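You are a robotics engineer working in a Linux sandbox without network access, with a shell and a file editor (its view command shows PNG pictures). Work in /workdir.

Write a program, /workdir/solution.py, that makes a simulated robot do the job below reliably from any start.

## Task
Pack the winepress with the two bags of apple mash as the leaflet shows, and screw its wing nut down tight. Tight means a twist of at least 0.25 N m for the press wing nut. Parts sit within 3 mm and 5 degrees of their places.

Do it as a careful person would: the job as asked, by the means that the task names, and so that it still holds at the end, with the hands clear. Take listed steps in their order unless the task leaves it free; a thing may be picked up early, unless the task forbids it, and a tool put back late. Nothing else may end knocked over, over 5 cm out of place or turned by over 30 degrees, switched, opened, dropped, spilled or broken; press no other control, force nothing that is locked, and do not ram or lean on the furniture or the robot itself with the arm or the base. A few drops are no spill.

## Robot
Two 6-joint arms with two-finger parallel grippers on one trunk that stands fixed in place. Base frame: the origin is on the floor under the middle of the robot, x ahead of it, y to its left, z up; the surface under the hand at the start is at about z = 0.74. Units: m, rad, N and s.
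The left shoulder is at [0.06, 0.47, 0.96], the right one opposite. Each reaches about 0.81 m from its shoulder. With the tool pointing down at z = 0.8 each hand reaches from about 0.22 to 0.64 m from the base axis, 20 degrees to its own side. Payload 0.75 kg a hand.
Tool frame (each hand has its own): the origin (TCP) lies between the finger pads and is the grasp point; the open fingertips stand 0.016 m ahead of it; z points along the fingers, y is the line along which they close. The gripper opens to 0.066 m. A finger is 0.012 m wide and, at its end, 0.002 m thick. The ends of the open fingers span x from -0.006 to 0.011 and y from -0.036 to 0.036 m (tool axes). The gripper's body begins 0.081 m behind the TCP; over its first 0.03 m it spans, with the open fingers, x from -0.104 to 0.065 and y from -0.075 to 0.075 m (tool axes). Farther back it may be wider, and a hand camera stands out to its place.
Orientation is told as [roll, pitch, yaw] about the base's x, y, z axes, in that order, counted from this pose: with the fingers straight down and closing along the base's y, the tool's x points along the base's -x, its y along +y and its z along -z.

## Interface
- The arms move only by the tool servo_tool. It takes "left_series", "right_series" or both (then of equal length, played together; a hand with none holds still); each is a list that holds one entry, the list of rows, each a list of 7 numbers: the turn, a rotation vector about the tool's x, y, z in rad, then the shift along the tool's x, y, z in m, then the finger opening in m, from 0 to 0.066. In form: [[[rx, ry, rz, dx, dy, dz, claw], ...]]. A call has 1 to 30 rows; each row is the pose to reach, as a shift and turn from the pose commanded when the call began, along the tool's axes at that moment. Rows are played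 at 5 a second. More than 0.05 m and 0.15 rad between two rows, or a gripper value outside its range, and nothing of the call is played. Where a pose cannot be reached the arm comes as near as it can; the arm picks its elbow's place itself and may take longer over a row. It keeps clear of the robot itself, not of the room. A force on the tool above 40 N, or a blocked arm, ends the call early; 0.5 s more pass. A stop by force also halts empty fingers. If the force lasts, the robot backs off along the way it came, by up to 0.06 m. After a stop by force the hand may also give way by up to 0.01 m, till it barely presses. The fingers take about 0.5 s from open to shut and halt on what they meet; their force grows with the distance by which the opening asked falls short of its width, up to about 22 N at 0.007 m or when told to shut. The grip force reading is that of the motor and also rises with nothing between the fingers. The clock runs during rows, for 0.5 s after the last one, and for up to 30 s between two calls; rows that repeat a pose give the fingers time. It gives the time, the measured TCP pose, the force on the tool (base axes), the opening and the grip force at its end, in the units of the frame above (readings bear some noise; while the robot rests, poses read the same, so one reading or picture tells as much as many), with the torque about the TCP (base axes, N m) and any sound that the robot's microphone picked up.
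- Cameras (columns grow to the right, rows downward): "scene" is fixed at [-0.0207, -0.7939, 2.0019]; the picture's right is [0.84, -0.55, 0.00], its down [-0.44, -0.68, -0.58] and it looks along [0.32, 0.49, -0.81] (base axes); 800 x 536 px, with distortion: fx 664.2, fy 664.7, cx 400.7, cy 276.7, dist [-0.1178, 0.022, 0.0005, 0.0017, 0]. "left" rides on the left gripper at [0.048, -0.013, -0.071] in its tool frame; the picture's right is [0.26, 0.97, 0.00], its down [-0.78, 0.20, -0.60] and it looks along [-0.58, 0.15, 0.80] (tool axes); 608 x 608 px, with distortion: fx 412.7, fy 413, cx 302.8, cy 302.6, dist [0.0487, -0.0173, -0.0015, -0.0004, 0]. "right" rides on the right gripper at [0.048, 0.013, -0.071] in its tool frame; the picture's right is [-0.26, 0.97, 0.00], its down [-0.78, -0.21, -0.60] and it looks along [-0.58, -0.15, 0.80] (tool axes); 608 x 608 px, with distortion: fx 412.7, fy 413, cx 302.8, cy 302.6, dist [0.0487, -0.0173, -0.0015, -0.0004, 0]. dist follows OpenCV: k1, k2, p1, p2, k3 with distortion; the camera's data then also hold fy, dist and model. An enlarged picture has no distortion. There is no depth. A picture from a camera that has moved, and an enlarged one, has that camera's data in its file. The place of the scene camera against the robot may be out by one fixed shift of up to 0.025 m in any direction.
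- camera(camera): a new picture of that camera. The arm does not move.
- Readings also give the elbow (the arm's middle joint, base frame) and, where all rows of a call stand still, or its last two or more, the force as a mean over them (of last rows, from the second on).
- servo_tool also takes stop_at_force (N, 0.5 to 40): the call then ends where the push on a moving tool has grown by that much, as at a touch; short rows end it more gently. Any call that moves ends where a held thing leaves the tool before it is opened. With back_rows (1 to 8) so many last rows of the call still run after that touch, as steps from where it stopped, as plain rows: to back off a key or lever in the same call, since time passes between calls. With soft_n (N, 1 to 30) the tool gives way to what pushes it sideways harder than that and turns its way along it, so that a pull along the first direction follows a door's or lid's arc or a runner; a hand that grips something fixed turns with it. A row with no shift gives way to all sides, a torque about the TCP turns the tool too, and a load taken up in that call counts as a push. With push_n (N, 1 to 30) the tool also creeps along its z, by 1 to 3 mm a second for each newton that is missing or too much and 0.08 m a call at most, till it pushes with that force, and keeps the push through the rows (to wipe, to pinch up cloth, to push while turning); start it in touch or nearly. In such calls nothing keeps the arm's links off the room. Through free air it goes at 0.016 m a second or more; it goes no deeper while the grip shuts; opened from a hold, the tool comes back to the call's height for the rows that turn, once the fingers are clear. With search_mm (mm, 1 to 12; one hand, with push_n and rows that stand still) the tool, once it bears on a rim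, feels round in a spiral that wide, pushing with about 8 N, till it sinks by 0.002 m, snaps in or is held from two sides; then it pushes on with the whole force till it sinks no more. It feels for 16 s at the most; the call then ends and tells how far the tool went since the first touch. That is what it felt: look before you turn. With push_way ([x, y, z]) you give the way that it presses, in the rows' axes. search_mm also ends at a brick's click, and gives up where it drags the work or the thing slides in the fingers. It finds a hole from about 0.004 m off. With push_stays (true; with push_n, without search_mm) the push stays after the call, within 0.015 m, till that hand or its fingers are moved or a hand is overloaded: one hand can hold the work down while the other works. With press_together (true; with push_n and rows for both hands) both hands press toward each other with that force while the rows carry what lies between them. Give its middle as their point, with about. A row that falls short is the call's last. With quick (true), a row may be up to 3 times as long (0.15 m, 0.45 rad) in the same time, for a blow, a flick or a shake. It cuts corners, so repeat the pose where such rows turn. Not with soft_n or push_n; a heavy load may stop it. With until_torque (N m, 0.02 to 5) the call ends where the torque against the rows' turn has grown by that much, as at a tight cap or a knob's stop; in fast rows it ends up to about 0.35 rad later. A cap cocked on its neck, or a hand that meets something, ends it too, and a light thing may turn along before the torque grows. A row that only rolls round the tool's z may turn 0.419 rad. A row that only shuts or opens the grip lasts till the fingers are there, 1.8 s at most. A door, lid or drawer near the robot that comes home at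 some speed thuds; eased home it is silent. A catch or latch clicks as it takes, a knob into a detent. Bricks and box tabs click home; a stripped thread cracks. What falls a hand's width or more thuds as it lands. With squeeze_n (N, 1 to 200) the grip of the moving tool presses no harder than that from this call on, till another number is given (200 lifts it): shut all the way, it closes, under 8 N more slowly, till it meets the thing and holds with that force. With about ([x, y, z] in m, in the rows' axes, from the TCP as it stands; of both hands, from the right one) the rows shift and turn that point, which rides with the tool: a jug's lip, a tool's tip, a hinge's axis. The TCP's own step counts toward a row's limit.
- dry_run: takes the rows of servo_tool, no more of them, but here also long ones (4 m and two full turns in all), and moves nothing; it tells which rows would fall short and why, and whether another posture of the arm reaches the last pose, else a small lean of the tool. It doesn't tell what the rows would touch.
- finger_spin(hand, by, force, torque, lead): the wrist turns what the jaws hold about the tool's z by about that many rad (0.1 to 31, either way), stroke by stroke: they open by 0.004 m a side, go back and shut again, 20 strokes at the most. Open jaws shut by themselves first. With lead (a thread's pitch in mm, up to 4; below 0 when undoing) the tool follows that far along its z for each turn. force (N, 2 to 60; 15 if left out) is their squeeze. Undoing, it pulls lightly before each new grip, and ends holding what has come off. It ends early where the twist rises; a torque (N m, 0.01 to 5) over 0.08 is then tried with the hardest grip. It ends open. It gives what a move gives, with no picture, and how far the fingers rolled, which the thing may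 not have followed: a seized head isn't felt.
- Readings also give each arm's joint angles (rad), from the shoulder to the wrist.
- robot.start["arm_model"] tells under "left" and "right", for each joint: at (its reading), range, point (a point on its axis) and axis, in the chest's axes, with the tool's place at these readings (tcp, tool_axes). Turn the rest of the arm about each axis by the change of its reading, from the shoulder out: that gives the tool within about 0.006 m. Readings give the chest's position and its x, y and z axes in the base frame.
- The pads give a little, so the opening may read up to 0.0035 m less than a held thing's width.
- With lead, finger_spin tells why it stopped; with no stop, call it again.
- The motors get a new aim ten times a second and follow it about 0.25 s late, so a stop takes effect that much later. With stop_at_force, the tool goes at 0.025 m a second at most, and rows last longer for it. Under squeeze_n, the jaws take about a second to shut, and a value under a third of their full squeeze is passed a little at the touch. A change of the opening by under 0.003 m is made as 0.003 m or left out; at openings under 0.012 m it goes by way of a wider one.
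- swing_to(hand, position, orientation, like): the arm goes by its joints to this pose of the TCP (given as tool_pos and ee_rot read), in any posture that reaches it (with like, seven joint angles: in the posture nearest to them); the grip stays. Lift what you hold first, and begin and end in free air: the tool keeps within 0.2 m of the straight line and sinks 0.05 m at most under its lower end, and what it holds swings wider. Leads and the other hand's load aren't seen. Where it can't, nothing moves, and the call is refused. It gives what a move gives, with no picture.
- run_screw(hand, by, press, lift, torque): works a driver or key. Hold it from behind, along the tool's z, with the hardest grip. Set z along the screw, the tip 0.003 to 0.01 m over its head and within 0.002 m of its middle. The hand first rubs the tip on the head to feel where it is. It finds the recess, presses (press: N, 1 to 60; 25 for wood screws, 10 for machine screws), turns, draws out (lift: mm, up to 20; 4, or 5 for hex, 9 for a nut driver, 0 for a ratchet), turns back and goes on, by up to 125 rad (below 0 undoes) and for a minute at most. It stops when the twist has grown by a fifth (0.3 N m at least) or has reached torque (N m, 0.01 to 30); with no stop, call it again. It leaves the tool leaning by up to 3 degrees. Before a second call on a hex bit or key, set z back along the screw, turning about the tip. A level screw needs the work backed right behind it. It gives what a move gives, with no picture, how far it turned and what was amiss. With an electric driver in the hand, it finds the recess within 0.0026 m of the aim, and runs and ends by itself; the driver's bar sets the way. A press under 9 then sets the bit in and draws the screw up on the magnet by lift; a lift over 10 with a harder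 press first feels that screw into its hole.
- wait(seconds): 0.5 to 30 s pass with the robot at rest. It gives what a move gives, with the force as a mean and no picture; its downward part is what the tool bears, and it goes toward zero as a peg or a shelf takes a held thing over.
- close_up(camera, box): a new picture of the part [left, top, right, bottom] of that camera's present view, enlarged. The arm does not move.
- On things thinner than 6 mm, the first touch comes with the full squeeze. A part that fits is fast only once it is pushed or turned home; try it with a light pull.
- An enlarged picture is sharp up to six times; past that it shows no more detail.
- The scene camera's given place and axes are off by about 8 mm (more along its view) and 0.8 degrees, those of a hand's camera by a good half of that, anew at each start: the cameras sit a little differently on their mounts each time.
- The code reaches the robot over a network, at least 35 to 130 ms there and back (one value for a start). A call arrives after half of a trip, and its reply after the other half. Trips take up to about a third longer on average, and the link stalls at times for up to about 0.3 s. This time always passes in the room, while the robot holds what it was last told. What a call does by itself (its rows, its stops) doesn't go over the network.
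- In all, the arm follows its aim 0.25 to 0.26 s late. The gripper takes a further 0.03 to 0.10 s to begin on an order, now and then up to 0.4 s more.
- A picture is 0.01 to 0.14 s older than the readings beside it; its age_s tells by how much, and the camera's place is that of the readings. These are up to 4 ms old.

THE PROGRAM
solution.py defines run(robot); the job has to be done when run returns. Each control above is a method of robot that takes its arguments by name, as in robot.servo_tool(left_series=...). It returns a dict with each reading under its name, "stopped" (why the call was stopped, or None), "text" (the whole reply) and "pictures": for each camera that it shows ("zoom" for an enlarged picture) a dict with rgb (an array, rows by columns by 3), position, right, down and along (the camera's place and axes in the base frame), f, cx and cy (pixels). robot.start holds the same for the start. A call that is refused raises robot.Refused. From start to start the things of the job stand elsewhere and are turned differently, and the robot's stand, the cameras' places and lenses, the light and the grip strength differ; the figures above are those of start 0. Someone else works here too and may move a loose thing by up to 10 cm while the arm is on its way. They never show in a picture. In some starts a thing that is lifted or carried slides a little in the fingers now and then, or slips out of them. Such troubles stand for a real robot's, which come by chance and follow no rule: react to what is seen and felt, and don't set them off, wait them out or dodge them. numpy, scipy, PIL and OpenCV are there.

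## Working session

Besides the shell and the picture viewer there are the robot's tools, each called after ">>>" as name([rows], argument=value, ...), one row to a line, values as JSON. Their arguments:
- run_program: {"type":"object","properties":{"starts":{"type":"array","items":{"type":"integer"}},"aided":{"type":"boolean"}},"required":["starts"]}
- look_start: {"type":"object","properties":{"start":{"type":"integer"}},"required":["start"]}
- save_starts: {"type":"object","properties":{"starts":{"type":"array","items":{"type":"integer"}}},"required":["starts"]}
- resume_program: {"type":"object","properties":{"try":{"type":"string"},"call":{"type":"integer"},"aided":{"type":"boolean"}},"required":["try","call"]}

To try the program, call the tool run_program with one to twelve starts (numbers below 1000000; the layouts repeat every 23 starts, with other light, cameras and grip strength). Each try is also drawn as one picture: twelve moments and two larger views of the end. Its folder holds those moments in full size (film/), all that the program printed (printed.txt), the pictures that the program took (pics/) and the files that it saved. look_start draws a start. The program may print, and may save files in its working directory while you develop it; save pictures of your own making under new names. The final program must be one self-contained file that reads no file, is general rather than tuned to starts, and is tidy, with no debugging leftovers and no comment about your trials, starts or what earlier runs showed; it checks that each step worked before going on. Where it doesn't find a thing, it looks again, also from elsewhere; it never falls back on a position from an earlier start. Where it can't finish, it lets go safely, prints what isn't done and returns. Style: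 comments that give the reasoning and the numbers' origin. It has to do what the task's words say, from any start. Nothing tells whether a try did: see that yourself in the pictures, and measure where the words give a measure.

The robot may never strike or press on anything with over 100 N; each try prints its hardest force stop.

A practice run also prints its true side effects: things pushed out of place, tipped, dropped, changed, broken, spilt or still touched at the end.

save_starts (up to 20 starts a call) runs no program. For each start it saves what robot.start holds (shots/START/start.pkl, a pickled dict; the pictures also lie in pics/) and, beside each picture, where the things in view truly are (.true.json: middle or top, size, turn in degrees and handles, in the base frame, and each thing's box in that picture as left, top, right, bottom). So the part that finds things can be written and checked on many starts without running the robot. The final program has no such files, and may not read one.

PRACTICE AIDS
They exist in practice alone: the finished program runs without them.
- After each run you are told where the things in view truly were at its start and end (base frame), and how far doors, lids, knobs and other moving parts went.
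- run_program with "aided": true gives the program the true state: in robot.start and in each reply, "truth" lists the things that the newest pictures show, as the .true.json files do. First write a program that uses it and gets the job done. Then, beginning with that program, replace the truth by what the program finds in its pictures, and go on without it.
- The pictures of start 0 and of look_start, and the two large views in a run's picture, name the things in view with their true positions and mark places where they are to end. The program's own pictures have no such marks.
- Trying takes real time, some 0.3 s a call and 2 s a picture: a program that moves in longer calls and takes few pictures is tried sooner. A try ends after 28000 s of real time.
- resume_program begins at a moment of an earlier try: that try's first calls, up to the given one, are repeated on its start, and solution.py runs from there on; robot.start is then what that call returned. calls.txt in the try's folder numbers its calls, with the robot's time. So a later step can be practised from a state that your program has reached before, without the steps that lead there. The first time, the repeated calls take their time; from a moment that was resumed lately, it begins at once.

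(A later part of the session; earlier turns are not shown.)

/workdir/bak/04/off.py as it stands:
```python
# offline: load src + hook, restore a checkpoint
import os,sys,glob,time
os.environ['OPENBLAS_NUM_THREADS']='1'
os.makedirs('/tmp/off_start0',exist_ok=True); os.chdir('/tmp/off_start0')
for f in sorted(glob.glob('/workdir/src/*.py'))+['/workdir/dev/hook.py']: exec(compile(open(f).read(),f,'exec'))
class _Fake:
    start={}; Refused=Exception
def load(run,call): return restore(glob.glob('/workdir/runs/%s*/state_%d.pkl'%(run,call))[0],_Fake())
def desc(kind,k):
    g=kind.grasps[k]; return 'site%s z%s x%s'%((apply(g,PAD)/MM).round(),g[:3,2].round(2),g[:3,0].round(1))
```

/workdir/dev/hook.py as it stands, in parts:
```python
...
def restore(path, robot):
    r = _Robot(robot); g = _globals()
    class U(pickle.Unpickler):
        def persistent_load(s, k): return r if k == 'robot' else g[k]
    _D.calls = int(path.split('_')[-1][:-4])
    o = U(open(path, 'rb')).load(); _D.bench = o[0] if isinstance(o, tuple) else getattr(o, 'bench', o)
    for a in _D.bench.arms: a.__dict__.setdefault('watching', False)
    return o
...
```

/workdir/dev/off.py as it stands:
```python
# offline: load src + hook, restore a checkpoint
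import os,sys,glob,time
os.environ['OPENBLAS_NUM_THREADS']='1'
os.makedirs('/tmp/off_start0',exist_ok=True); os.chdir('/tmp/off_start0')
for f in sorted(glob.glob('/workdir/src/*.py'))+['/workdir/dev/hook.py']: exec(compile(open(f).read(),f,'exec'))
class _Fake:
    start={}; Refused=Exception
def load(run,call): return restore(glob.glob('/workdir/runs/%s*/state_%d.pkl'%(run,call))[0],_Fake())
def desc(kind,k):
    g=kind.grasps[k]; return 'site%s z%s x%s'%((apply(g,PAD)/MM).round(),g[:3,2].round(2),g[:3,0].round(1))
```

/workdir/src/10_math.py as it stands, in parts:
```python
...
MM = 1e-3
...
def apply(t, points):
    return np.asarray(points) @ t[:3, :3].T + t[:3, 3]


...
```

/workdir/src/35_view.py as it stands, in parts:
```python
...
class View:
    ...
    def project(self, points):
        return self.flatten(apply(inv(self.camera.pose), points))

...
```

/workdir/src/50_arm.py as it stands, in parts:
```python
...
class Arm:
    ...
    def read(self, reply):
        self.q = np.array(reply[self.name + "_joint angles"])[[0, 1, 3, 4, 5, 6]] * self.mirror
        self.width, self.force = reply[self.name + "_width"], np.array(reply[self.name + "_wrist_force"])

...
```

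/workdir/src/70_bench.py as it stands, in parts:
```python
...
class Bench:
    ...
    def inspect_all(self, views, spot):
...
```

```bash
cd /workdir && ls runs/024_start102/pics | sed -n '1,400p' | tr '\n' ' ' | cut -c1-600; echo; ls runs/024_start102/f03[3-5]*.jpg | head -30 | tr '\n' ' '; cat tools/mont.py
```

```text
000_left.json 000_left.png 000_right.json 000_right.png 000_scene.json 000_scene.png 006_scene.json 006_scene.png 007_zoom.json 007_zoom.png 008_zoom.json 008_zoom.png 009_zoom.json 009_zoom.png 010_zoom.json 010_zoom.png 013_left.json 013_left.png 015_left.json 015_left.png 017_left.json 017_left.png 021_left.json 021_left.png 023_left.json 023_left.png 027_left.json 027_left.png 033_left.json 033_left.png 037_left.json 037_left.png 040_left.json 040_left.png 044_right.json 044_right.png 046_right.json 046_right.png 049_right.json 049_right.png 055_right.json 055_right.png 059_right.json 059_

runs/024_start102/f0330.jpg runs/024_start102/f0331.jpg runs/024_start102/f0332.jpg runs/024_start102/f0333.jpg runs/024_start102/f0334.jpg runs/024_start102/f0335.jpg runs/024_start102/f0336.jpg runs/024_start102/f0337.jpg runs/024_start102/f0338.jpg runs/024_start102/f0339.jpg runs/024_start102/f0340.jpg runs/024_start102/f0341.jpg runs/024_start102/f0342.jpg runs/024_start102/f0343.jpg runs/024_start102/f0344.jpg runs/024_start102/f0345.jpg runs/024_start102/f0346.jpg runs/024_start102/f0347.jpg runs/024_start102/f0348.jpg runs/024_start102/f0349.jpg runs/024_start102/f0350.jpg runs/024_start102/f0351.jpg runs/024_start102/f0352.jpg runs/024_start102/f0353.jpg runs/024_start102/f0354.jpg runs/024_start102/f0355.jpg runs/024_start102/f0356.jpg runs/024_start102/f0357.jpg runs/024_start102/f0358.jpg runs/024_start102/f0359.jpg import sys, cv2, numpy as np
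out=sys.argv[1]; cols=int(sys.argv[2]); sc=float(sys.argv[3]); fs=sys.argv[4:]
ims=[cv2.imread(f) for f in fs]
ims=[cv2.resize(i,None,fx=sc,fy=sc,interpolation=cv2.INTER_AREA if sc<1 else cv2.INTER_CUBIC) for i in ims]
h=max(i.shape[0] for i in ims); w=max(i.shape[1] for i in ims)
rows=(len(ims)+cols-1)//cols
M=np.zeros((rows*h,cols*w,3),np.uint8)
for k,i in enumerate(ims):
    M[(k//cols)*h:(k//cols)*h+i.shape[0],(k%cols)*w:(k%cols)*w+i.shape[1]]=i
    cv2.putText(M,fs[k][-28:],((k%cols)*w+3,(k//cols)*h+14),0,0.45,(0,255,255),1)
cv2.imwrite(out,M)
```

View /workdir/runs/024_start102/f0331.jpg

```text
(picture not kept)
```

```bash
cd /workdir && cat > /tmp/a.py <<'E'
exec(open('/workdir/dev/off.py').read())
b,views,spot,truth=restore(glob.glob('/workdir/runs/024_start102/exam_57*.pkl')[0],_Fake())
ims=[]
b.inspect_all(views,spot)
for v in views:
    row=[]
    for s in (1,-1):
        g=np.arange(-25,25,0.125)*MM
        X,Y=np.meshgrid(g,g)
        P=apply(b.press.pose,np.stack([X,Y+s*0.0755,X*0+0.146],-1).reshape(-1,3))
        px=v.project(P).reshape(len(g),len(g),2).astype(np.float32)
        im=cv2.remap(v.rgb.clip(0,255).astype(np.uint8)[...,::-1].copy(),px[...,0],px[...,1],cv2.INTER_CUBIC)
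        im=(255*(im/255.)**0.7).astype(np.uint8)
        for k in range(0,400,40): im[k,:6]=255; im[:6,k]=255
        row.append(im)
    ims.append(np.vstack(row))
cv2.imwrite('/tmp/s.png',np.hstack(ims))
E
python3 /tmp/a.py
```

```text
(no output)
```

View /tmp/s.png

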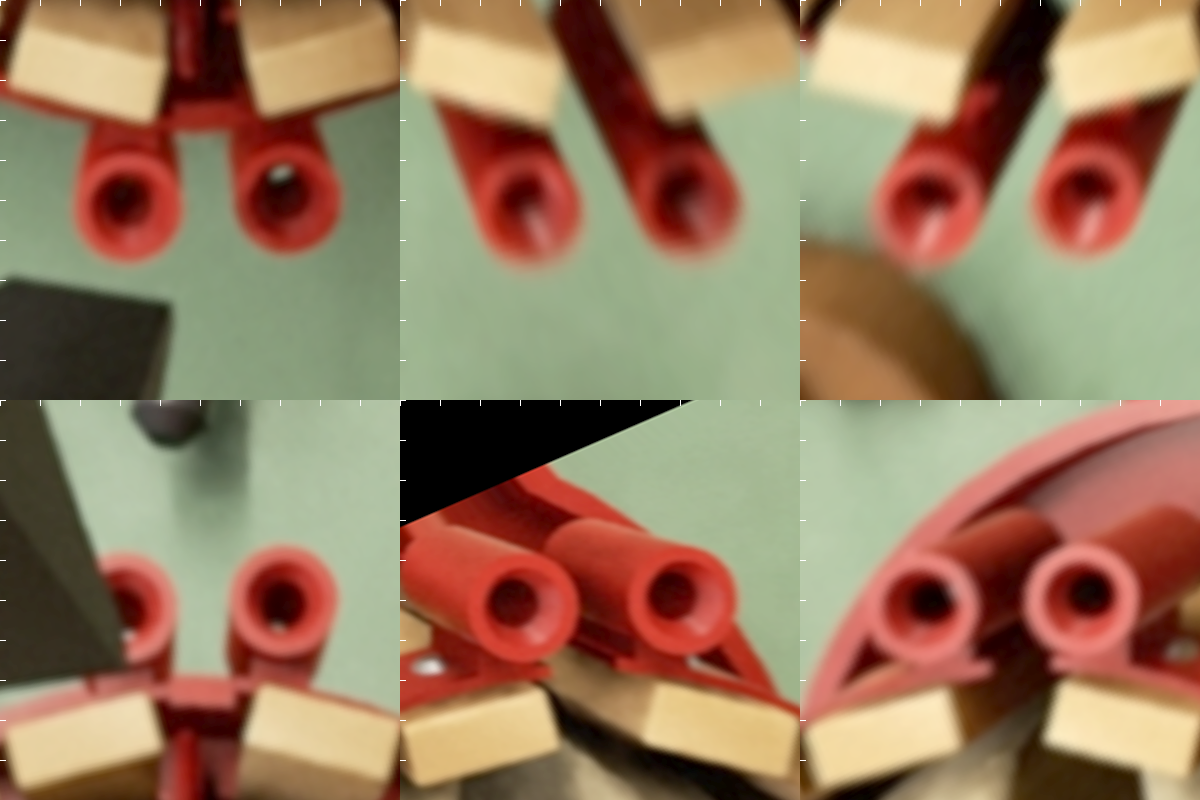

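```bash
cd /workdir && ls runs/024_start102/pics/6[5-8]*png | tr '\n' ' '; python3 - <<'E'
import cv2,numpy as np,glob
fs=sorted(glob.glob('/workdir/runs/024_start102/pics/6[5-8]*left.png'))[1:]
ims=[]
for f in fs:
    im=cv2.imread(f)[170:320,220:370][::-1,::-1]; im=(255*(im/255.)**0.7).astype(np.uint8)
    im=cv2.resize(im,None,fx=2.6,fy=2.6,interpolation=cv2.INTER_CUBIC); cv2.putText(im,f[-13:],(3,14),0,.5,(0,255,255)); ims.append(im)
ims=(ims+[ims[0]*0]*6)[:6]
cv2.imwrite('/tmp/s.png',np.vstack([np.hstack(ims[:3]),np.hstack(ims[3:])]))
E
```

```text
runs/024_start102/pics/656_right.png runs/024_start102/pics/657_left.png runs/024_start102/pics/663_right.png runs/024_start102/pics/664_left.png runs/024_start102/pics/667_right.png runs/024_start102/pics/668_left.png runs/024_start102/pics/670_right.png runs/024_start102/pics/671_left.png runs/024_start102/pics/672_scene.png runs/024_start102/pics/675_right.png runs/024_start102/pics/681_right.png runs/024_start102/pics/683_right.png runs/024_start102/pics/686_right.png 
```

View /tmp/s.png

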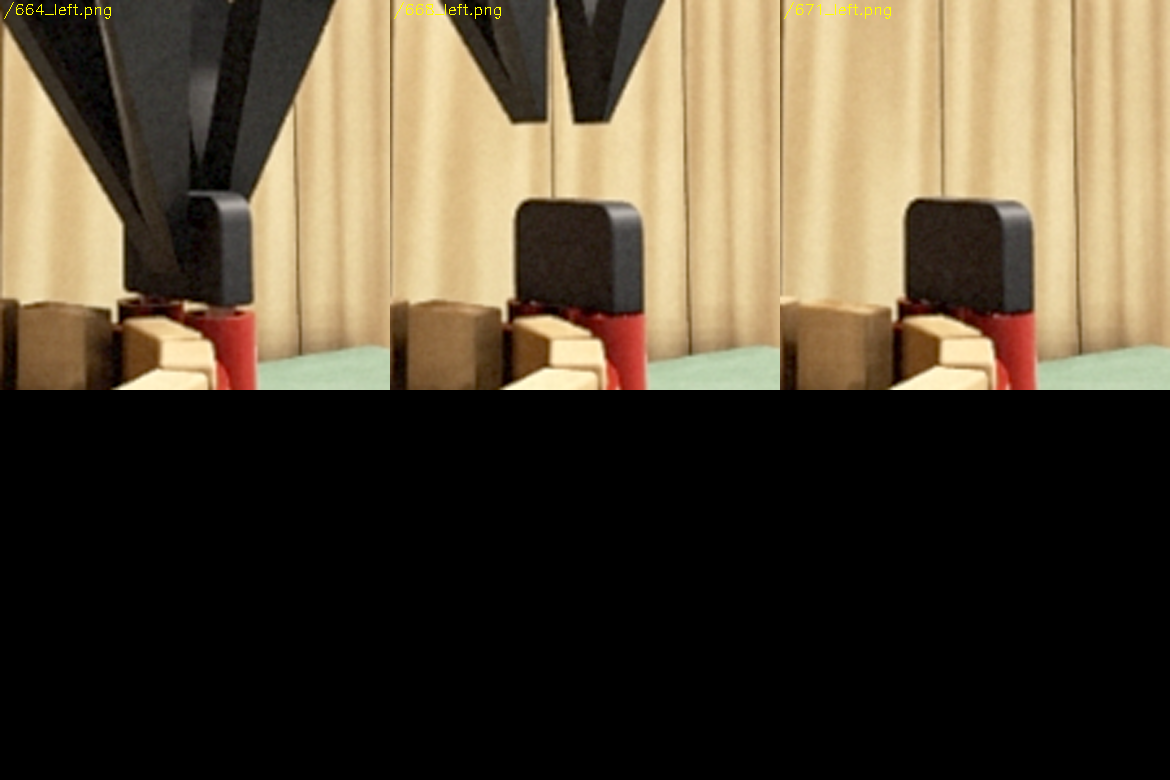

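```bash
cd /workdir && python3 - <<'E'
import cv2,numpy as np,glob
ims=[]
for n in (330,332,334,341,348,354):
    f='/workdir/runs/024_start102/f%04d.jpg'%n
    im=cv2.imread(f)[150:300,608+215:608+365][::-1,::-1]; im=(255*(im/255.)**0.7).astype(np.uint8)
    im=cv2.resize(im,None,fx=2.6,fy=2.6,interpolation=cv2.INTER_CUBIC); cv2.putText(im,f[-9:],(3,14),0,.5,(0,255,255)); ims.append(im)
cv2.imwrite('/tmp/s.png',np.vstack([np.hstack(ims[:3]),np.hstack(ims[3:])]))
E
```

```text
(no output)
```

View /tmp/s.png

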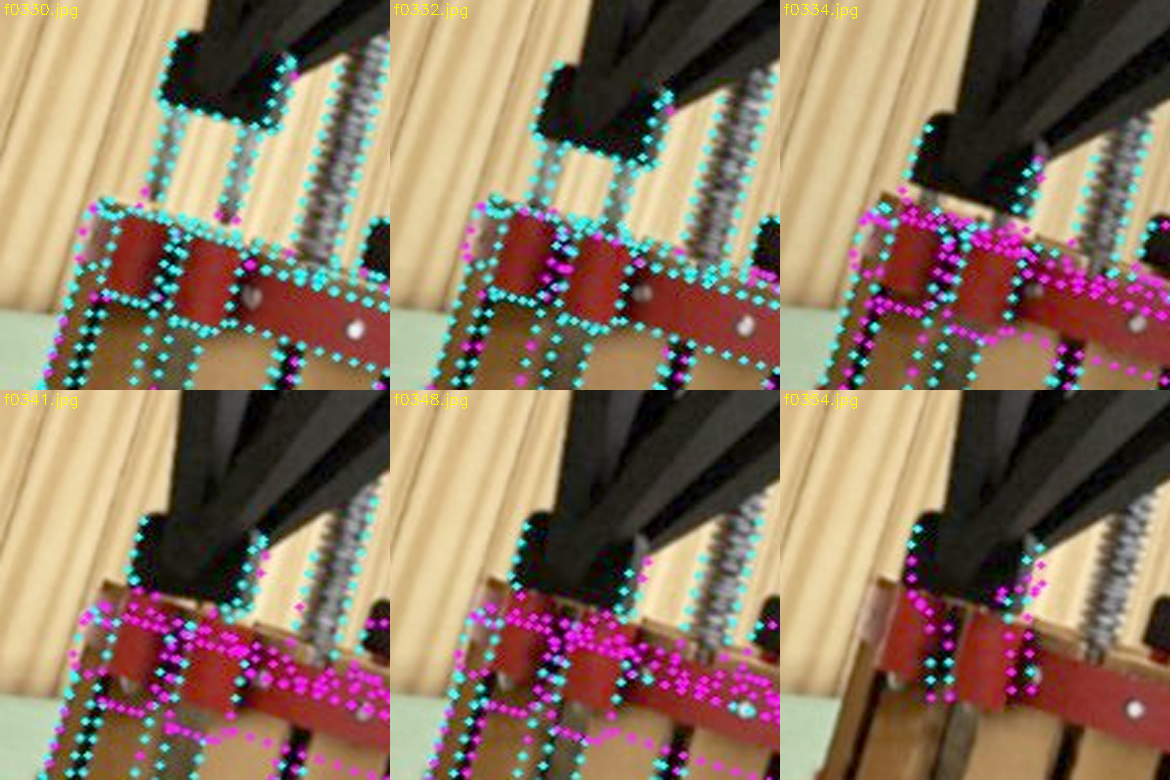

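```bash
cd /workdir && python3 - <<'E'
import json,glob,numpy as np
fs=sorted(glob.glob('runs/024_start102/pics/*_left.json'),key=lambda f:int(f.split('/')[-1].split('_')[0]))
prev=None
for f in fs:
    n=int(f.split('/')[-1].split('_')[0])
    if 680<n<745:
        j=json.load(open(f)); print(n,np.round(j['position'],4),np.round(j['along'],4),j.get('age_s'))
E
sed -n 655,692p runs/024_start102/calls.txt | cut -c1-150
```

```text
693 [0.3358 0.207  0.8992] [ 0.6356 -0.7453  0.2013] 0.018
696 [0.3355 0.2072 0.8988] [ 0.6361 -0.7453  0.1998] 0.049
704 [0.3346 0.208  0.8978] [ 0.6372 -0.7452  0.1963] 0.024
711 [0.3343 0.2081 0.8973] [ 0.638  -0.7451  0.1942] 0.029
716 [0.3341 0.2083 0.8969] [ 0.6385 -0.7451  0.193 ] 0.021
723 [0.334  0.2087 0.8964] [ 0.6388 -0.7451  0.1916] 0.037
728 [0.3339 0.2089 0.896 ] [ 0.6394 -0.7449  0.1904] 0.034
732 [0.3339 0.2088 0.896 ] [ 0.6398 -0.7447  0.1898] 0.036
655 940.1 s servo_tool
656 941.0 s servo_tool
657 941.1 s camera
658 941.2 s camera
659 942.4 s servo_tool
660 943.4 s servo_tool
661 944.3 s servo_tool
662 945.3 s servo_tool
663 946.3 s servo_tool
664 946.4 s camera
665 946.5 s camera
666 947.9 s servo_tool
667 949.1 s servo_tool
668 950.3 s servo_tool
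669 950.3 s camera
670 950.4 s camera
671 953.7 s servo_tool
672 954.8 s servo_tool
673 956.0 s servo_tool
674 957.0 s servo_tool
675 958.0 s servo_tool
676 958.0 s camera
677 958.1 s camera
678 965.1 s servo_tool
679 966.7 s servo_tool
680 967.7 s servo_tool
681 967.8 s camera
682 967.9 s camera
683 974.9 s servo_tool
684 975.8 s servo_tool
685 975.9 s camera
686 976.0 s camera
687 977.6 s servo_tool
688 978.8 s servo_tool
689 980.8 s servo_tool
690 986.2 s servo_tool
691 988.4 s servo_tool
692 988.4 s camera
```

```bash
cd /workdir && sed -n 33,46p runs/024_start107/log.txt | cut -c1-330; echo; grep -n -E "TROUBLE|STOPPED|SOUND" runs/024_start107/log.txt | grep -v "bag is not" | head -12 | cut -c1-150;  echo; grep -n -E "TROUBLE|STOPPED|SOUND" runs/024_start108/log.txt | head -5 | cut -c1-150
```

```text
[56 131] set up; errors bag(1.1 -0.5 0.5 | -0.3 t0.5) win(-0.1 0.6 -0.0 | 0.3 t0.3) bas(-0.8 -0.3 -0.0 | 0.4 t0.4) boa(0.1 -1.7 -0.4 | -0.2 t0.6) blo(0.5 -1.1 -0.6 | -0.3 t0.1) blo(-0.8 0.4 -0.5 | -0.7 t0.6) blo(-1.4 -0.0 -0.6 | 0.2 t0.5) blo(-1.2 0.2 -0.9 | 0.5 t0.4) pin? bas(0.1 -0.1 0.2 | 0.3 t0.2) bag(-0.4 0.4 1.1 | -0.3 t0.
[56 131] checkpoint 56
[57 131] PICK bag right [0.43 0.08 0.78] site [ 30. -21.  50.] lean 28 
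[60 146] LOSE bag [0.43 0.08 0.78]
[60 146] TROUBLE f62 the bag is not where it was
[60 146]   locate f62 bag 22 1.00 err (-0.4 0.4 1.1 | -0.3 t0.2)
[75 171] EXAMINE [0.44 0.1  0.76] 3
[75 171] MADE OUT f92 bag [0.43 0.08 0.78] up [0. 0. 1.] err [2. 0. 1.] tilt 0
[75 171] survey done; missing [] cpu 27
[75 171] checkpoint 75
[76 171] PICK bag right [0.43 0.08 0.78] site [ 30. -21.  50.] lean 28 
[80 190] LOSE bag [0.43 0.08 0.78]
[80 190] TROUBLE f93 the bag is not where it was
[80 190]   locate f93 bag 23 1.00 err (1.3 0.9 1.1 | 0.2 t0.0)

357:[1043 1822] TROUBLE f969 the pin is not where it was
471:[1406 2260] TROUBLE f1173 the pin is not where it was
515:[1541 2473] TROUBLE f1264 no grasp reaches a pin
518:[1550 2486] TROUBLE f1272 no grasp reaches a pin
521:[1556 2486] TROUBLE f1280 no grasp reaches a pin
524:[1562 2486] TROUBLE f1288 no grasp reaches a pin
527:[1568 2486] TROUBLE f1296 no grasp reaches a pin
530:[1574 2486] TROUBLE f1304 no grasp reaches a pin
533:[1580 2486] TROUBLE f1312 no grasp reaches a pin
536:[1586 2486] TROUBLE f1320 no grasp reaches a pin
539:[1592 2486] TROUBLE f1328 no grasp reaches a pin
542:[1598 2486] TROUBLE f1336 no grasp reaches a pin

130:[375 580] TROUBLE f189 the basket half is not where it was
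187:[542 822] TROUBLE f286 the pin can't be brought to its place as it is held
191:[554 848] TROUBLE f289 the pin is not where it was
225:[673 1115] TROUBLE f558 no pin is in sight
460:[1327 2041] TROUBLE f904 there is no free spot for the block
```

View /workdir/runs/024_start107/f0062.jpg

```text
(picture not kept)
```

```bash
cd /workdir && cat src/20_solid.py src/40_fit.py
```

```text
# ---------------------------------------------------------------- solids

GREEN, RED, WOOD, BROWN, CLOTH, BLACK, PAPER, OTHER = range(8)


class Shape:
    """A union of convex pieces, each given as (colour, its corners in mm)."""

    def __init__(self, pieces):
        corners, edges, sides, planes, owner = [], [], [], [], []
        for index, (_, points) in enumerate(pieces):
            points = np.reshape(points, (-1, 3)) * MM
            hull = ConvexHull(points)
            # Triangles that lie in one plane make one face, and only edges between faces are kept.
            face = (abs(hull.equations[:, None] - hull.equations).max(-1) < 1e-6).argmax(1)
            first, face = np.unique(face, return_inverse=True)
            triangle, corner = np.nonzero(face[:, None] < face[hull.neighbors])
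            edges.append(sum(map(len, corners)) + hull.simplices[triangle[:, None], (corner[:, None] + (1, 2)) % 3])
            sides.append(sum(map(len, planes)) + np.c_[face[triangle], face[hull.neighbors[triangle, corner]]])
            owner += [index] * len(triangle)
            corners.append(points)
            planes.append(hull.equations[first] * (1, 1, 1, -1))
        self.pieces = corners
        self.colour = np.array([colour for colour, _ in pieces])
        self.corners, self.planes = np.vstack(corners), np.vstack(planes)
        self.edges, self.sides, self.owner = np.vstack(edges), np.vstack(sides), np.array(owner)
        self.middles = np.array([(p.min(0) + p.max(0)) / 2 for p in corners])
        self.radii = np.array([norm(p - m).max() for p, m in zip(corners, self.middles)])
        self.middle = (self.corners.min(0) + self.corners.max(0)) / 2
        self.half = self.corners.max(0) - self.middle
        self.radius = norm(self.corners - self.middle).max()
        self.piece_planes, self.firsts = planes, np.cumsum([0] + [len(p) for p in planes[:-1]])

    def distance(self, points):
        """A lower bound of each point's distance from the shape; below zero inside it."""
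        beyond = points @ self.planes[:, :3].T.astype(np.float32) - self.planes[:, 3].astype(np.float32)
        return np.maximum.reduceat(beyond, self.firsts, axis=1).min(1)

    @lru_cache
    def cloud(self, spacing):
        """Points on the corners, edges and faces, about `spacing` apart."""
        points = [self.corners] + [np.linspace(a, b, int(norm(b - a) / spacing) + 2) for a, b in self.corners[self.edges]]
        for corners, planes in zip(self.pieces, self.piece_planes):
            grid = np.stack(np.meshgrid(*map(np.arange, corners.min(0), corners.max(0), [spacing] * 3)), -1).reshape(-1, 3)
            beyond = grid @ planes[:, :3].T - planes[:, 3]
            skin = (beyond.max(1) < 1e-6) & (beyond.max(1) > -spacing)
            points.append((grid - beyond.max(1)[:, None] * planes[beyond.argmax(1), :3])[skin])
        points = np.vstack(points)
        first = np.unique(np.round(points / spacing), axis=0, return_index=True)[1]
        return points[np.union1d(first, np.arange(len(self.corners) if len(self.corners) < 50 else 0))]

    def cast(self, origin, rays):
        """Distance, piece and face normal at which each unit ray first meets the shape."""
        depth, piece = np.full(len(rays), np.inf), np.zeros(len(rays), int)
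        normal = np.zeros((len(rays), 3))
        to = self.middles - origin
        near = (rays @ to.T) ** 2 > (to ** 2).sum(1) - self.radii ** 2
        for index in np.flatnonzero(near.any(0)):
            which, planes = np.flatnonzero(near[:, index]), self.piece_planes[index]
            slope = rays[which] @ planes[:, :3].T
            reach = (planes[:, 3] - planes[:, :3] @ origin) / np.where(slope == 0, 1e-12, slope)
            enter = np.where(slope < 0, reach, -np.inf)
            leave = np.where(slope >= 0, reach, np.inf).min(1)
            face, first = enter.argmax(1), enter.max(1)
            hit = (first < leave) & (first > 0) & (first < depth[which])
            which = which[hit]
            depth[which], piece[which], normal[which] = first[hit], index, planes[face[hit], :3]
        return depth, piece, normal


def prism(outline, low, high):
    return [[(x, y, z) for x, y in outline] for z in (low, high)]


def box(x0, x1, y0, y1, z0, z1):
    return prism([(x0, y0), (x1, y0), (x1, y1), (x0, y1)], z0, z1)


def arc(radius, start, end, count):
    return [(radius * np.cos(a), radius * np.sin(a)) for a in np.linspace(start, end, count)]


def lathe(profile, count, x=0.0, y=0.0):
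    """A round piece about an upright axis; profile lists (radius, height)."""
    return [[(x + u, y + v, z) for u, v in arc(r, 0, 2 * np.pi, count + 1)[:-1]] for r, z in profile]


def hoop(section, start, end, count):
    """The pieces of a ring about z; section lists (radius, height)."""
    cuts = np.linspace(start, end, count + 1)
    return [[[(r * np.cos(a), r * np.sin(a), z) for r, z in section] for a in ends] for ends in zip(cuts, cuts[1:])]


def turned(rings, vector):
    return np.array(rings, float) @ turn(vector).T


def segment(radius, cut, count):
    """The part of a circle beyond the line x = cut."""
    half = np.arccos(cut / radius)
    return arc(radius, -half, half, count)


# ---------------------------------------------------------------- fitting models to pictures

class Node:
    """A pose that pictures can correct. `guess` and `spread` (three shifts in m, three turns in rad)
    say what is known beforehand; without a spread it is held fixed. The spread counts in the
    room's axes, or in `frame` where one is given."""

    def __init__(self, at, spread=None):
        self.expect(at, spread)

    def expect(self, at, spread=None, frame=None):
        self.pose, self.guess, self.spread = at.copy(), at.copy(), spread
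        if spread is not None:
            local = inv(pose(at[:3, 3]) if frame is None else frame) @ at
            self.root = np.kron(np.eye(2), local[:3, :3])
            self.root[:3, 3:] = np.cross(local[:3, 3], local[:3, :3].T).T
            self.root /= np.array(spread)[:, None]


class Body(Node):
    """A shape at a pose. `rough` is how far the real surface departs from the model; a body
    without it only hides what lies behind it."""

    def __init__(self, shape, at, spread=None, rough=None):
        super().__init__(at, spread)
        self.shape, self.rough = shape, rough


def offset(shape, a, b):
    """The farthest that any corner of a shape at one pose is from where another would have it."""
    return norm(apply(a, shape.corners) - apply(b, shape.corners)).max()


def trace(bodies, origin, rays):
    """What each ray meets first: distance, body (-1: the table or the room), piece, colour, normal."""
    with np.errstate(divide="ignore"):
        depth = np.where(rays[:, 2] < -0.02, (TABLE - origin[2]) / rays[:, 2], 9.0)
    body, piece = np.full(len(rays), -1), np.zeros(len(rays), int)
    colour, normal = np.where(depth < 9, GREEN, OTHER), np.tile(UP, (len(rays), 1))
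    for index, b in enumerate(bodies):
        to = apply(b.pose, b.shape.middle) - origin
        near = np.flatnonzero((rays @ to) ** 2 > to @ to - b.shape.radius ** 2)
        if len(near):
            d, p, n = b.shape.cast(apply(inv(b.pose), origin), rays[near] @ b.pose[:3, :3])
            hit = d < depth[near]
            near = near[hit]
            depth[near], body[near], piece[near] = d[hit], index, p[hit]
            colour[near], normal[near] = b.shape.colour[p[hit]], n[hit] @ b.pose[:3, :3].T
    return depth, body, piece, colour, normal


class Lines:
    """Short search lines across the edges of the bodies that one view should show, each with
    the best few places at which the picture has such an edge."""

    def __init__(self, view, bodies, reach, spacing=7.0):
        self.view, self.bodies, self.reach = view, bodies, reach
        found = [self.sample(i, b, spacing) for i, b in enumerate(bodies) if b.rough]
        self.body, self.edge, self.share, self.point, self.pixel, self.normal, self.range, piece = (
            np.concatenate(column) for column in zip(*found))
        origin = view.camera.pose[:3, 3]
        a, b = (trace(bodies, origin, view.rays(self.pixel + side * self.normal)) for side in (-1.2, 1.2))
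        # An edge shows if its own piece lies on one side of it, nothing hides the other side,
        # and the two sides differ in colour, slope or distance.
        slack = 1.5 * MM + 6 * self.range / view.focal
        own = [(s[1] == self.body) & (s[2] == piece) & (abs(s[0] - self.range) < 2 * slack) for s in (a, b)]
        free = np.minimum(a[0], b[0]) > self.range - slack
        differ = (a[3] != b[3]) | ((a[4] * b[4]).sum(1) < 0.85) | (abs(a[0] - b[0]) > 2 * slack)
        folds = (a[3] == CLOTH) & (b[3] == CLOTH)
        keep = (own[0] | own[1]) & free & differ & ~folds
        for name in ("body", "edge", "share", "point", "pixel", "normal", "range"):
            setattr(self, name, getattr(self, name)[keep])
        self.colours = np.c_[a[3], b[3]][keep]
        rough = np.array([body.rough or 0 for body in bodies])
        self.noise = np.hypot(0.6, rough[self.body] * view.focal / self.range)
        self.offset, self.score = self.search(int(reach))

    def sample(self, index, body, spacing):
        shape, view = body.shape, self.view
        to_camera = inv(view.camera.pose) @ body.pose
        eye = inv(to_camera)[:3, 3]
        front = (shape.planes[:, :3] @ eye > shape.planes[:, 3])[shape.sides]
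        crease = np.prod(shape.planes[shape.sides, :3], axis=1).sum(1) < 0.85
        ends = apply(to_camera, shape.corners)[shape.edges]
        edge = np.flatnonzero(((front[:, 0] != front[:, 1]) | (front.all(1) & crease))
                              & (ends[:, :, 2].min(1) > 0.02))
        span = np.diff(view.flatten(ends[edge]), axis=1)[:, 0]
        count = np.minimum(np.floor(norm(span) / spacing + 0.7), 150).astype(int)
        which = np.repeat(np.arange(len(edge)), count)
        share = (np.arange(len(which)) - (np.cumsum(count) - count)[which] + 0.5) / count[which]
        edge, tips = edge[which], shape.corners[shape.edges[edge[which]]]
        point = tips[:, 0] + share[:, None] * (tips[:, 1] - tips[:, 0])
        seen = apply(to_camera, point)
        pixel = view.flatten(seen)
        columns = (np.full(len(edge), index), edge, share, point, pixel,
                   unit(span[which, ::-1] * (1, -1)), norm(seen), shape.owner[edge])
        return [column[view.inside(pixel, 5)] for column in columns]

    def search(self, reach, keep=4):
        if not len(self.pixel):
            return np.zeros((0, keep)), np.zeros((0, keep))
        along = np.arange(-reach - 4, reach + 5)
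        grid = (self.pixel[:, None] + along[:, None] * self.normal[:, None]).astype(np.float32)
        aside = (1.5 * self.normal[:, None, ::-1] * (1, -1)).astype(np.float32)
        rgb = sum(cv2.remap(self.view.rgb, grid + k * aside, None, cv2.INTER_LINEAR,
                            borderMode=cv2.BORDER_REPLICATE) for k in (-1, 0, 1)) / 3
        chance = colour_chances(rgb) @ ALIKE ** 2
        rows = np.arange(len(rgb))
        a, b = (chance[rows, :, self.colours[:, k]] for k in (0, 1))
        # Behind a body there may be anything, so the table's side need only differ from the body.
        loose = np.isin(self.colours, (GREEN, OTHER))
        a, b = (np.where(loose[:, k, None], np.maximum(x, 0.5 * (1 - y)), x)
                for k, x, y in ((0, a, b), (1, b, a)))
        before, after = (ndimage.uniform_filter1d(x, 2, axis=1) for x in (a, b))
        fits = np.sqrt(np.maximum(before[:, 2:-6] * after[:, 7:-1], 0))
        slope = norm(rgb[:, 2:] - rgb[:, :-2])
        left, mid, right = slope[:, 2:-4], slope[:, 3:-3], slope[:, 4:-2]
        contrast = mid / (rgb[:, 4:-4].mean(2) + 40)
        score = contrast ** 2 / (contrast ** 2 + 0.15 ** 2) * (fits + 0.02)
        score *= (mid >= left) & (mid > right)
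        score *= np.where(self.colours[:, :1] == self.colours[:, 1:], 0.5, 1.0)
        offset = along[4:-4] + 0.5 * (right - left) / np.maximum(2 * mid - left - right, 1e-6)
        best = np.argsort(-score, axis=1)[:, :keep]
        return offset[rows[:, None], best], score[rows[:, None], best]

    def measure(self, blur):
        """Per line: the miss in pixels, its weight, and its slopes against camera and body."""
        view = self.view
        frames = np.array([inv(view.camera.pose) @ b.pose for b in self.bodies])[self.body]
        seen = np.einsum("nij,nj->ni", frames[:, :3, :3], self.point) + frames[:, :3, 3]
        now = ((view.flatten(seen) - self.pixel) * self.normal).sum(1)
        width = np.hypot(blur, 1.5 * self.noise)
        miss = self.offset - now[:, None]
        chance = self.score * np.exp(-0.5 * (miss / width[:, None]) ** 2)
        total = chance.sum(1)
        self.match = total / (total + 0.08)
        self.miss = (chance * miss).sum(1) / (total + 1e-12)
        pull = np.c_[self.normal, -(self.normal * seen[:, :2]).sum(1) / seen[:, 2]] * view.focal / seen[:, 2:]
        in_body = np.einsum("ni,nij->nj", pull, frames[:, :3, :3])
        # Neighbouring lines share their errors, so about six of them count as one.
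        weight = self.match / (6 * (self.noise ** 2 + 0.25 * blur ** 2))
        return (self.miss, weight, np.c_[-pull, np.cross(pull, seen)],
                np.c_[in_body, np.cross(self.point, in_body)])


def fit(views, bodies, reaches=(12, 5)):
    """Correct the free cameras and bodies together so that the models' edges lie on the pictures'.
    Each round searches `reach` mm to both sides and narrows its choice step by step."""
    nodes = [n for n in dict.fromkeys([v.camera for v in views] + bodies) if n.spread is not None]
    slot = {n: slice(6 * k, 6 * k + 6) for k, n in enumerate(nodes)}
    for reach in reaches:
        every = [Lines(v, bodies + v.hiders, max(reach * v.gain, 3)) for v in views]
        for share in np.geomspace(1 / 2, 1 / 8, 6):
            hessian, gradient = np.zeros((6 * len(nodes),) * 2), np.zeros(6 * len(nodes))
            for lines in every:
                miss, weight, by_camera, by_body = lines.measure(max(share * lines.reach, 0.6))
                slopes = np.zeros((len(miss), 6 * len(nodes)))
                if lines.view.camera in slot:
                    slopes[:, slot[lines.view.camera]] = by_camera
                for index, body in enumerate(lines.bodies):
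                    if body in slot:
                        slopes[lines.body == index, slot[body]] = by_body[lines.body == index]
                hessian += slopes.T @ (slopes * weight[:, None])
                gradient += slopes.T @ (weight * miss)
            for n in nodes:
                n.information = hessian[slot[n], slot[n]].copy()
                hessian[slot[n], slot[n]] += n.root.T @ n.root
                gradient[slot[n]] += n.root.T @ n.root @ step_of(inv(n.pose) @ n.guess)
            cov = np.linalg.inv(hessian) if nodes else None
            for n in nodes:
                n.pose, n.cov = n.pose @ step(cov[slot[n]] @ gradient), cov[slot[n], slot[n]]
    for lines in every:
        lines.measure(max(0.4 * lines.view.gain, 0.8))
    return every


def support(every, *bodies):
    """How many lines should show these bodies, and the share of them that found their edge."""
    match = np.concatenate([lines.match[np.isin(lines.body, [k for k, b in enumerate(lines.bodies) if b in bodies])]
                            for lines in every])
    return len(match), (match > 0.5).mean() if len(match) else 0.0


def align(view, bodies, angle, roll):
    """Turn the camera by up to `angle` (and `roll` about its axis) to where the colours of the
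    picture best match those of the bodies: a start for fit() that needs no nearby edges."""
    stride = 6
    grid = view.grid(stride)
    small = cv2.blur(view.rgb, (3, 3))[::stride, ::stride]
    chance = colour_chances(small) @ ALIKE
    hidden = trace(view.hiders, view.camera.pose[:3, 3], view.rays(grid.reshape(-1, 2)))[1] >= 0
    chance[hidden.reshape(small.shape[:2])] = 0.4
    chance = np.pad(cv2.GaussianBlur(chance, (0, 0), 0.7), ((1, 1), (1, 1), (0, 0)), constant_values=0.4)
    for scale in (1.0, 0.3):
        rays = view.rays(grid.reshape(-1, 2))
        _, body, _, colour, _ = trace(bodies, view.camera.pose[:3, 3], rays)
        near = ndimage.binary_dilation((body >= 0).reshape(small.shape[:2]), iterations=2).ravel()
        use = np.flatnonzero(near & (colour != OTHER))
        if not len(use):
            return
        use = use[::1 + len(use) // 1200]
        local = (rays[use] @ view.camera.pose[:3, :3]).astype(np.float32)
        tilts = np.linspace(-1, 1, 13) * angle * scale
        turns = np.stack(np.meshgrid(tilts, tilts, np.linspace(-1, 1, 5) * roll * scale), -1).reshape(-1, 3)
        cell = view.flatten(local @ Rotation.from_rotvec(turns).as_matrix().astype(np.float32)) / stride
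        u, v = (np.clip(cell[..., k] + 1.5, 0, chance.shape[1 - k] - 1).astype(int) for k in (0, 1))
        best = chance[v, u, colour[use]].mean(1).argmax()
        view.camera.pose = view.camera.pose @ pose(rot=turn(turns[best]))
```

```bash
cd /workdir && sed -n '122,135p;178,232p;440,464p' runs/024_start108/log.txt | grep -v "^\[[0-9 ]*\] PUT.*True.*real" | cut -c1-190
```

```text
[356 549]   load f182 True 0.83 slid <0.3 1.0 0.5 | 0.2 0.7 0.4> err (-0.1 0.5 0.8 | -0.1 t0.4) f181 411 0.81 fix [ 0.7 -1.4 -0.9] 0.35 w 8.6 F [-2.7  2.8  1.1]
[363 555]   load f184 True 0.86 slid <0.3 1.0 0.9 | 0.4 0.7 0.5> err (-0.1 0.6 1.0 | 0.2 t0.2) f183 402 0.84 fix [ 0.   0.  -0.5] 0.40 w 8.6 F [ 2.6 -3.5 -1.6]
[363 555]  centred <0.4 -0.4 5.0 | 0.1 0.2 0.2> true <0.5 -1.0 4.0 | 0.0>
[370 562] SET STRAIGHT
[370 562] checkpoint 370
[371 562] PICK basket half left [0.5  0.14 0.78] site [37. 50. 86.] lean 36 
[375 580] LOSE basket half [0.5  0.14 0.78]
[375 580] TROUBLE f189 the basket half is not where it was
[375 580]   locate f189 basket half 584 0.26 err (-12.2 -12.4 0.0 | -1.1 t0.0)
[391 610] EXAMINE [0.51 0.23 0.77] 3
[391 610] MADE OUT f220 basket half [0.51 0.16 0.79] up [0. 0. 1.] err [3. 0. 3.] tilt 0
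[391 610] survey done; missing [] cpu 60
[391 610] checkpoint 391
[520 787]  centred <-0.4 -0.3 1.4 | 0.1 1.1 -0.6> true <0.0 -0.5 2.0 | 0.0>tilt1
[527 793] checkpoint 527
[528 793] PICK pin right [ 0.39 -0.22  0.77] site [ 0.  0. 12.] lean 37 
[534 812]   locate f278 pin 61 0.90 err (0.4 -1.0 0.8 | -1.1 t0.9)
[537 815]   locate f279 pin 139 0.82 err (0.7 -0.9 1.1 | -1.2 t1.0)
[539 818]   locate f280 pin 228 0.84 err (0.9 -0.6 0.7 | -1.7 t1.1)
[542 822]   load f286 True 0.72 slid <0.0 -1.4 0.2 | -1.4 0.1 -0.1> err (0.6 -0.1 0.6 | -0.6 t2.4) f275 691 0.85 fix [-0.2 -0.5 -1.3] 0.24 w 30.8 F [ 0.2  0.4 -1.8]
[542 822] SET DOWN False
[542 822] TROUBLE f286 the pin can't be brought to its place as it is held
[545 829]   load f287 True 0.80 slid <-0.1 -1.4 0.2 | -1.5 0.0 -0.1> err (0.4 -0.1 0.0 | -1.1 t2.4)  w 30.8 F [-0.1  0.3 -2. ]
[549 841]   load f288 True 0.79 slid <-0.0 -1.4 0.1 | -1.5 0.1 0.1> err (0.7 0.9 0.4 | 0.0 t2.4)  w 30.8 F [-1.2 -2.6  1.6]
[554 848] LOSE pin [ 0.36 -0.05  0.76]
[554 848] TROUBLE f289 the pin is not where it was
[554 848]   locate f289 pin 96 0.08 err (2.5 15.6 18.1 | -0.1 t2.4)
[569 879] EXAMINE [ 0.33 -0.05  0.74] 3
[569 879] MADE OUT f322 pin [ 0.34 -0.05  0.74] up [-0.04  1.   -0.03] err [ 0. -0. -1.] tilt 90
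[569 879] survey done; missing [] cpu 85
[569 879] checkpoint 569
[570 879] PICK pin right [ 0.34 -0.05  0.74] site [0. 5. 9.] lean 2 
[573 890]   locate f323 pin 126 0.82 err (0.5 0.9 2.3 | 9.1 t94.4)
[579 897]   locate f324 pin 280 0.76 err (0.1 0.8 2.0 | 13.9 t93.8)
[585 903]   locate f325 pin 461 0.67 err (0.1 0.9 1.8 | 12.3 t93.8)
[594 913]   load f331 True 0.79 slid <0.1 -0.6 0.6 | -2.0 0.0 -0.6> err (-0.6 -0.3 0.2 | -76.6 t91.7)  w 31.3 F [ 2.7  5.1 -1.2]
[597 925]   load f332 True 0.80 slid <0.4 -0.8 0.8 | -1.9 -0.2 -0.4> err (0.1 0.2 0.2 | 73.6 t90.4)  w 31.3 F [-1.2 -3.1  1. ]
[604 935] LOSE pin [ 0.32 -0.03  0.74]
[604 935] SET DOWN True
[604 935] checkpoint 604
[616 955] EXAMINE [ 0.32 -0.02  0.74] 3
[616 955] MADE OUT f364 pin None
[624 977] EXAMINE [ 0.51 -0.08  0.74] 3
[624 977] MADE OUT f390 pin None
[627 985] EXAMINE [ 0.92 -0.24  0.74] 1
[627 985] MADE OUT f413 pin None
[635 1006] EXAMINE [ 0.51 -0.04  0.87] 3
[635 1006] MADE OUT f438 pin None
[643 1029] EXAMINE [ 0.66 -0.04  0.74] 3
[643 1029] MADE OUT f461 pin None
[651 1052] EXAMINE [0.58 0.09 0.74] 3
[651 1052] MADE OUT f485 pin None
[659 1074] EXAMINE [0.43 0.09 0.74] 3
[659 1074] MADE OUT f509 pin None
[667 1098] EXAMINE [ 0.43 -0.17  0.74] 3
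[667 1098] MADE OUT f534 pin None
[673 1115] EXAMINE [ 0.58 -0.17  0.74] 3
[673 1115] MADE OUT f558 pin None
[673 1115] survey done; missing ['pin'] cpu 119
[673 1115] TROUBLE f558 no pin is in sight
[687 1142] EXAMINE [ 0.32 -0.02  0.74] 3
[687 1142] MADE OUT f590 pin [ 0.32 -0.03  0.74] up [-0.01 -1.    0.  ] err [ 0. -1. -1.] tilt 90
[687 1142] survey done; missing [] cpu 123
[687 1142] checkpoint 687
[688 1142] PICK pin left [ 0.32 -0.03  0.74] site [ 0. -5.  9.] lean 30 
[691 1154]   locate f591 pin 74 0.89 err (-0.1 -3.5 -0.6 | -2.9 t86.7)
[693 1156]   locate f592 pin 186 0.92 err (-0.1 -3.9 -0.0 | -2.8 t86.8)
[1297 1978] checkpoint 1297
[1310 2014] EXAMINE [ 0.51 -0.04  0.87] 3
[1310 2014] CHECKED
[1310 2014] checkpoint 1310
[1311 2014] PICK block left [ 0.53 -0.04  0.93] site [14.  0. 14.] lean 52 
[1313 2025]   locate f898 block 87 0.93 err (0.7 -0.1 0.0 | -0.3 t0.1)
[1318 2030]   locate f900 block 199 0.94 err (0.3 -0.1 0.2 | -0.3 t0.2)
[1321 2034]   locate f902 block 330 0.97 err (0.6 -0.3 0.1 | -0.3 t0.2)
[1324 2038]   load f903 True 0.95 slid <0.0 -0.1 0.1 | -0.2 -0.0 -0.5> err (1.3 -1.4 0.6 | 0.3 t0.5) f901 574 0.76 fix [-0.1  0.9 -1.8] 0.43 w 22.7 F [ 0.3 -0.5 -2.1]
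[1327 2041]   load f904 True 0.92 slid <0.3 -0.2 0.5 | -0.3 -0.4 -0.6> err (0.7 0.1 1.1 | -0.3 t0.9)  w 22.7 F [ 0.3 -1.  -2.4]
[1327 2041] SET DOWN False
[1327 2041] TROUBLE f904 there is no free spot for the block
[1330 2048]   load f905 True 0.91 slid <0.2 -0.2 0.5 | -0.1 -0.4 -0.5> err (1.7 -1.0 0.7 | -0.6 t0.5)  w 22.7 F [-0.1  0.1 -2.3]
[1330 2048] SET DOWN False
[1330 2048] TROUBLE f905 there is no free spot for the block
[1333 2054]   load f906 True 0.92 slid <0.2 -0.2 0.4 | -0.3 -0.3 -0.5> err (1.7 -0.4 1.9 | -0.6 t0.8)  w 22.7 F [-5.4  2.6 -1.2]
```

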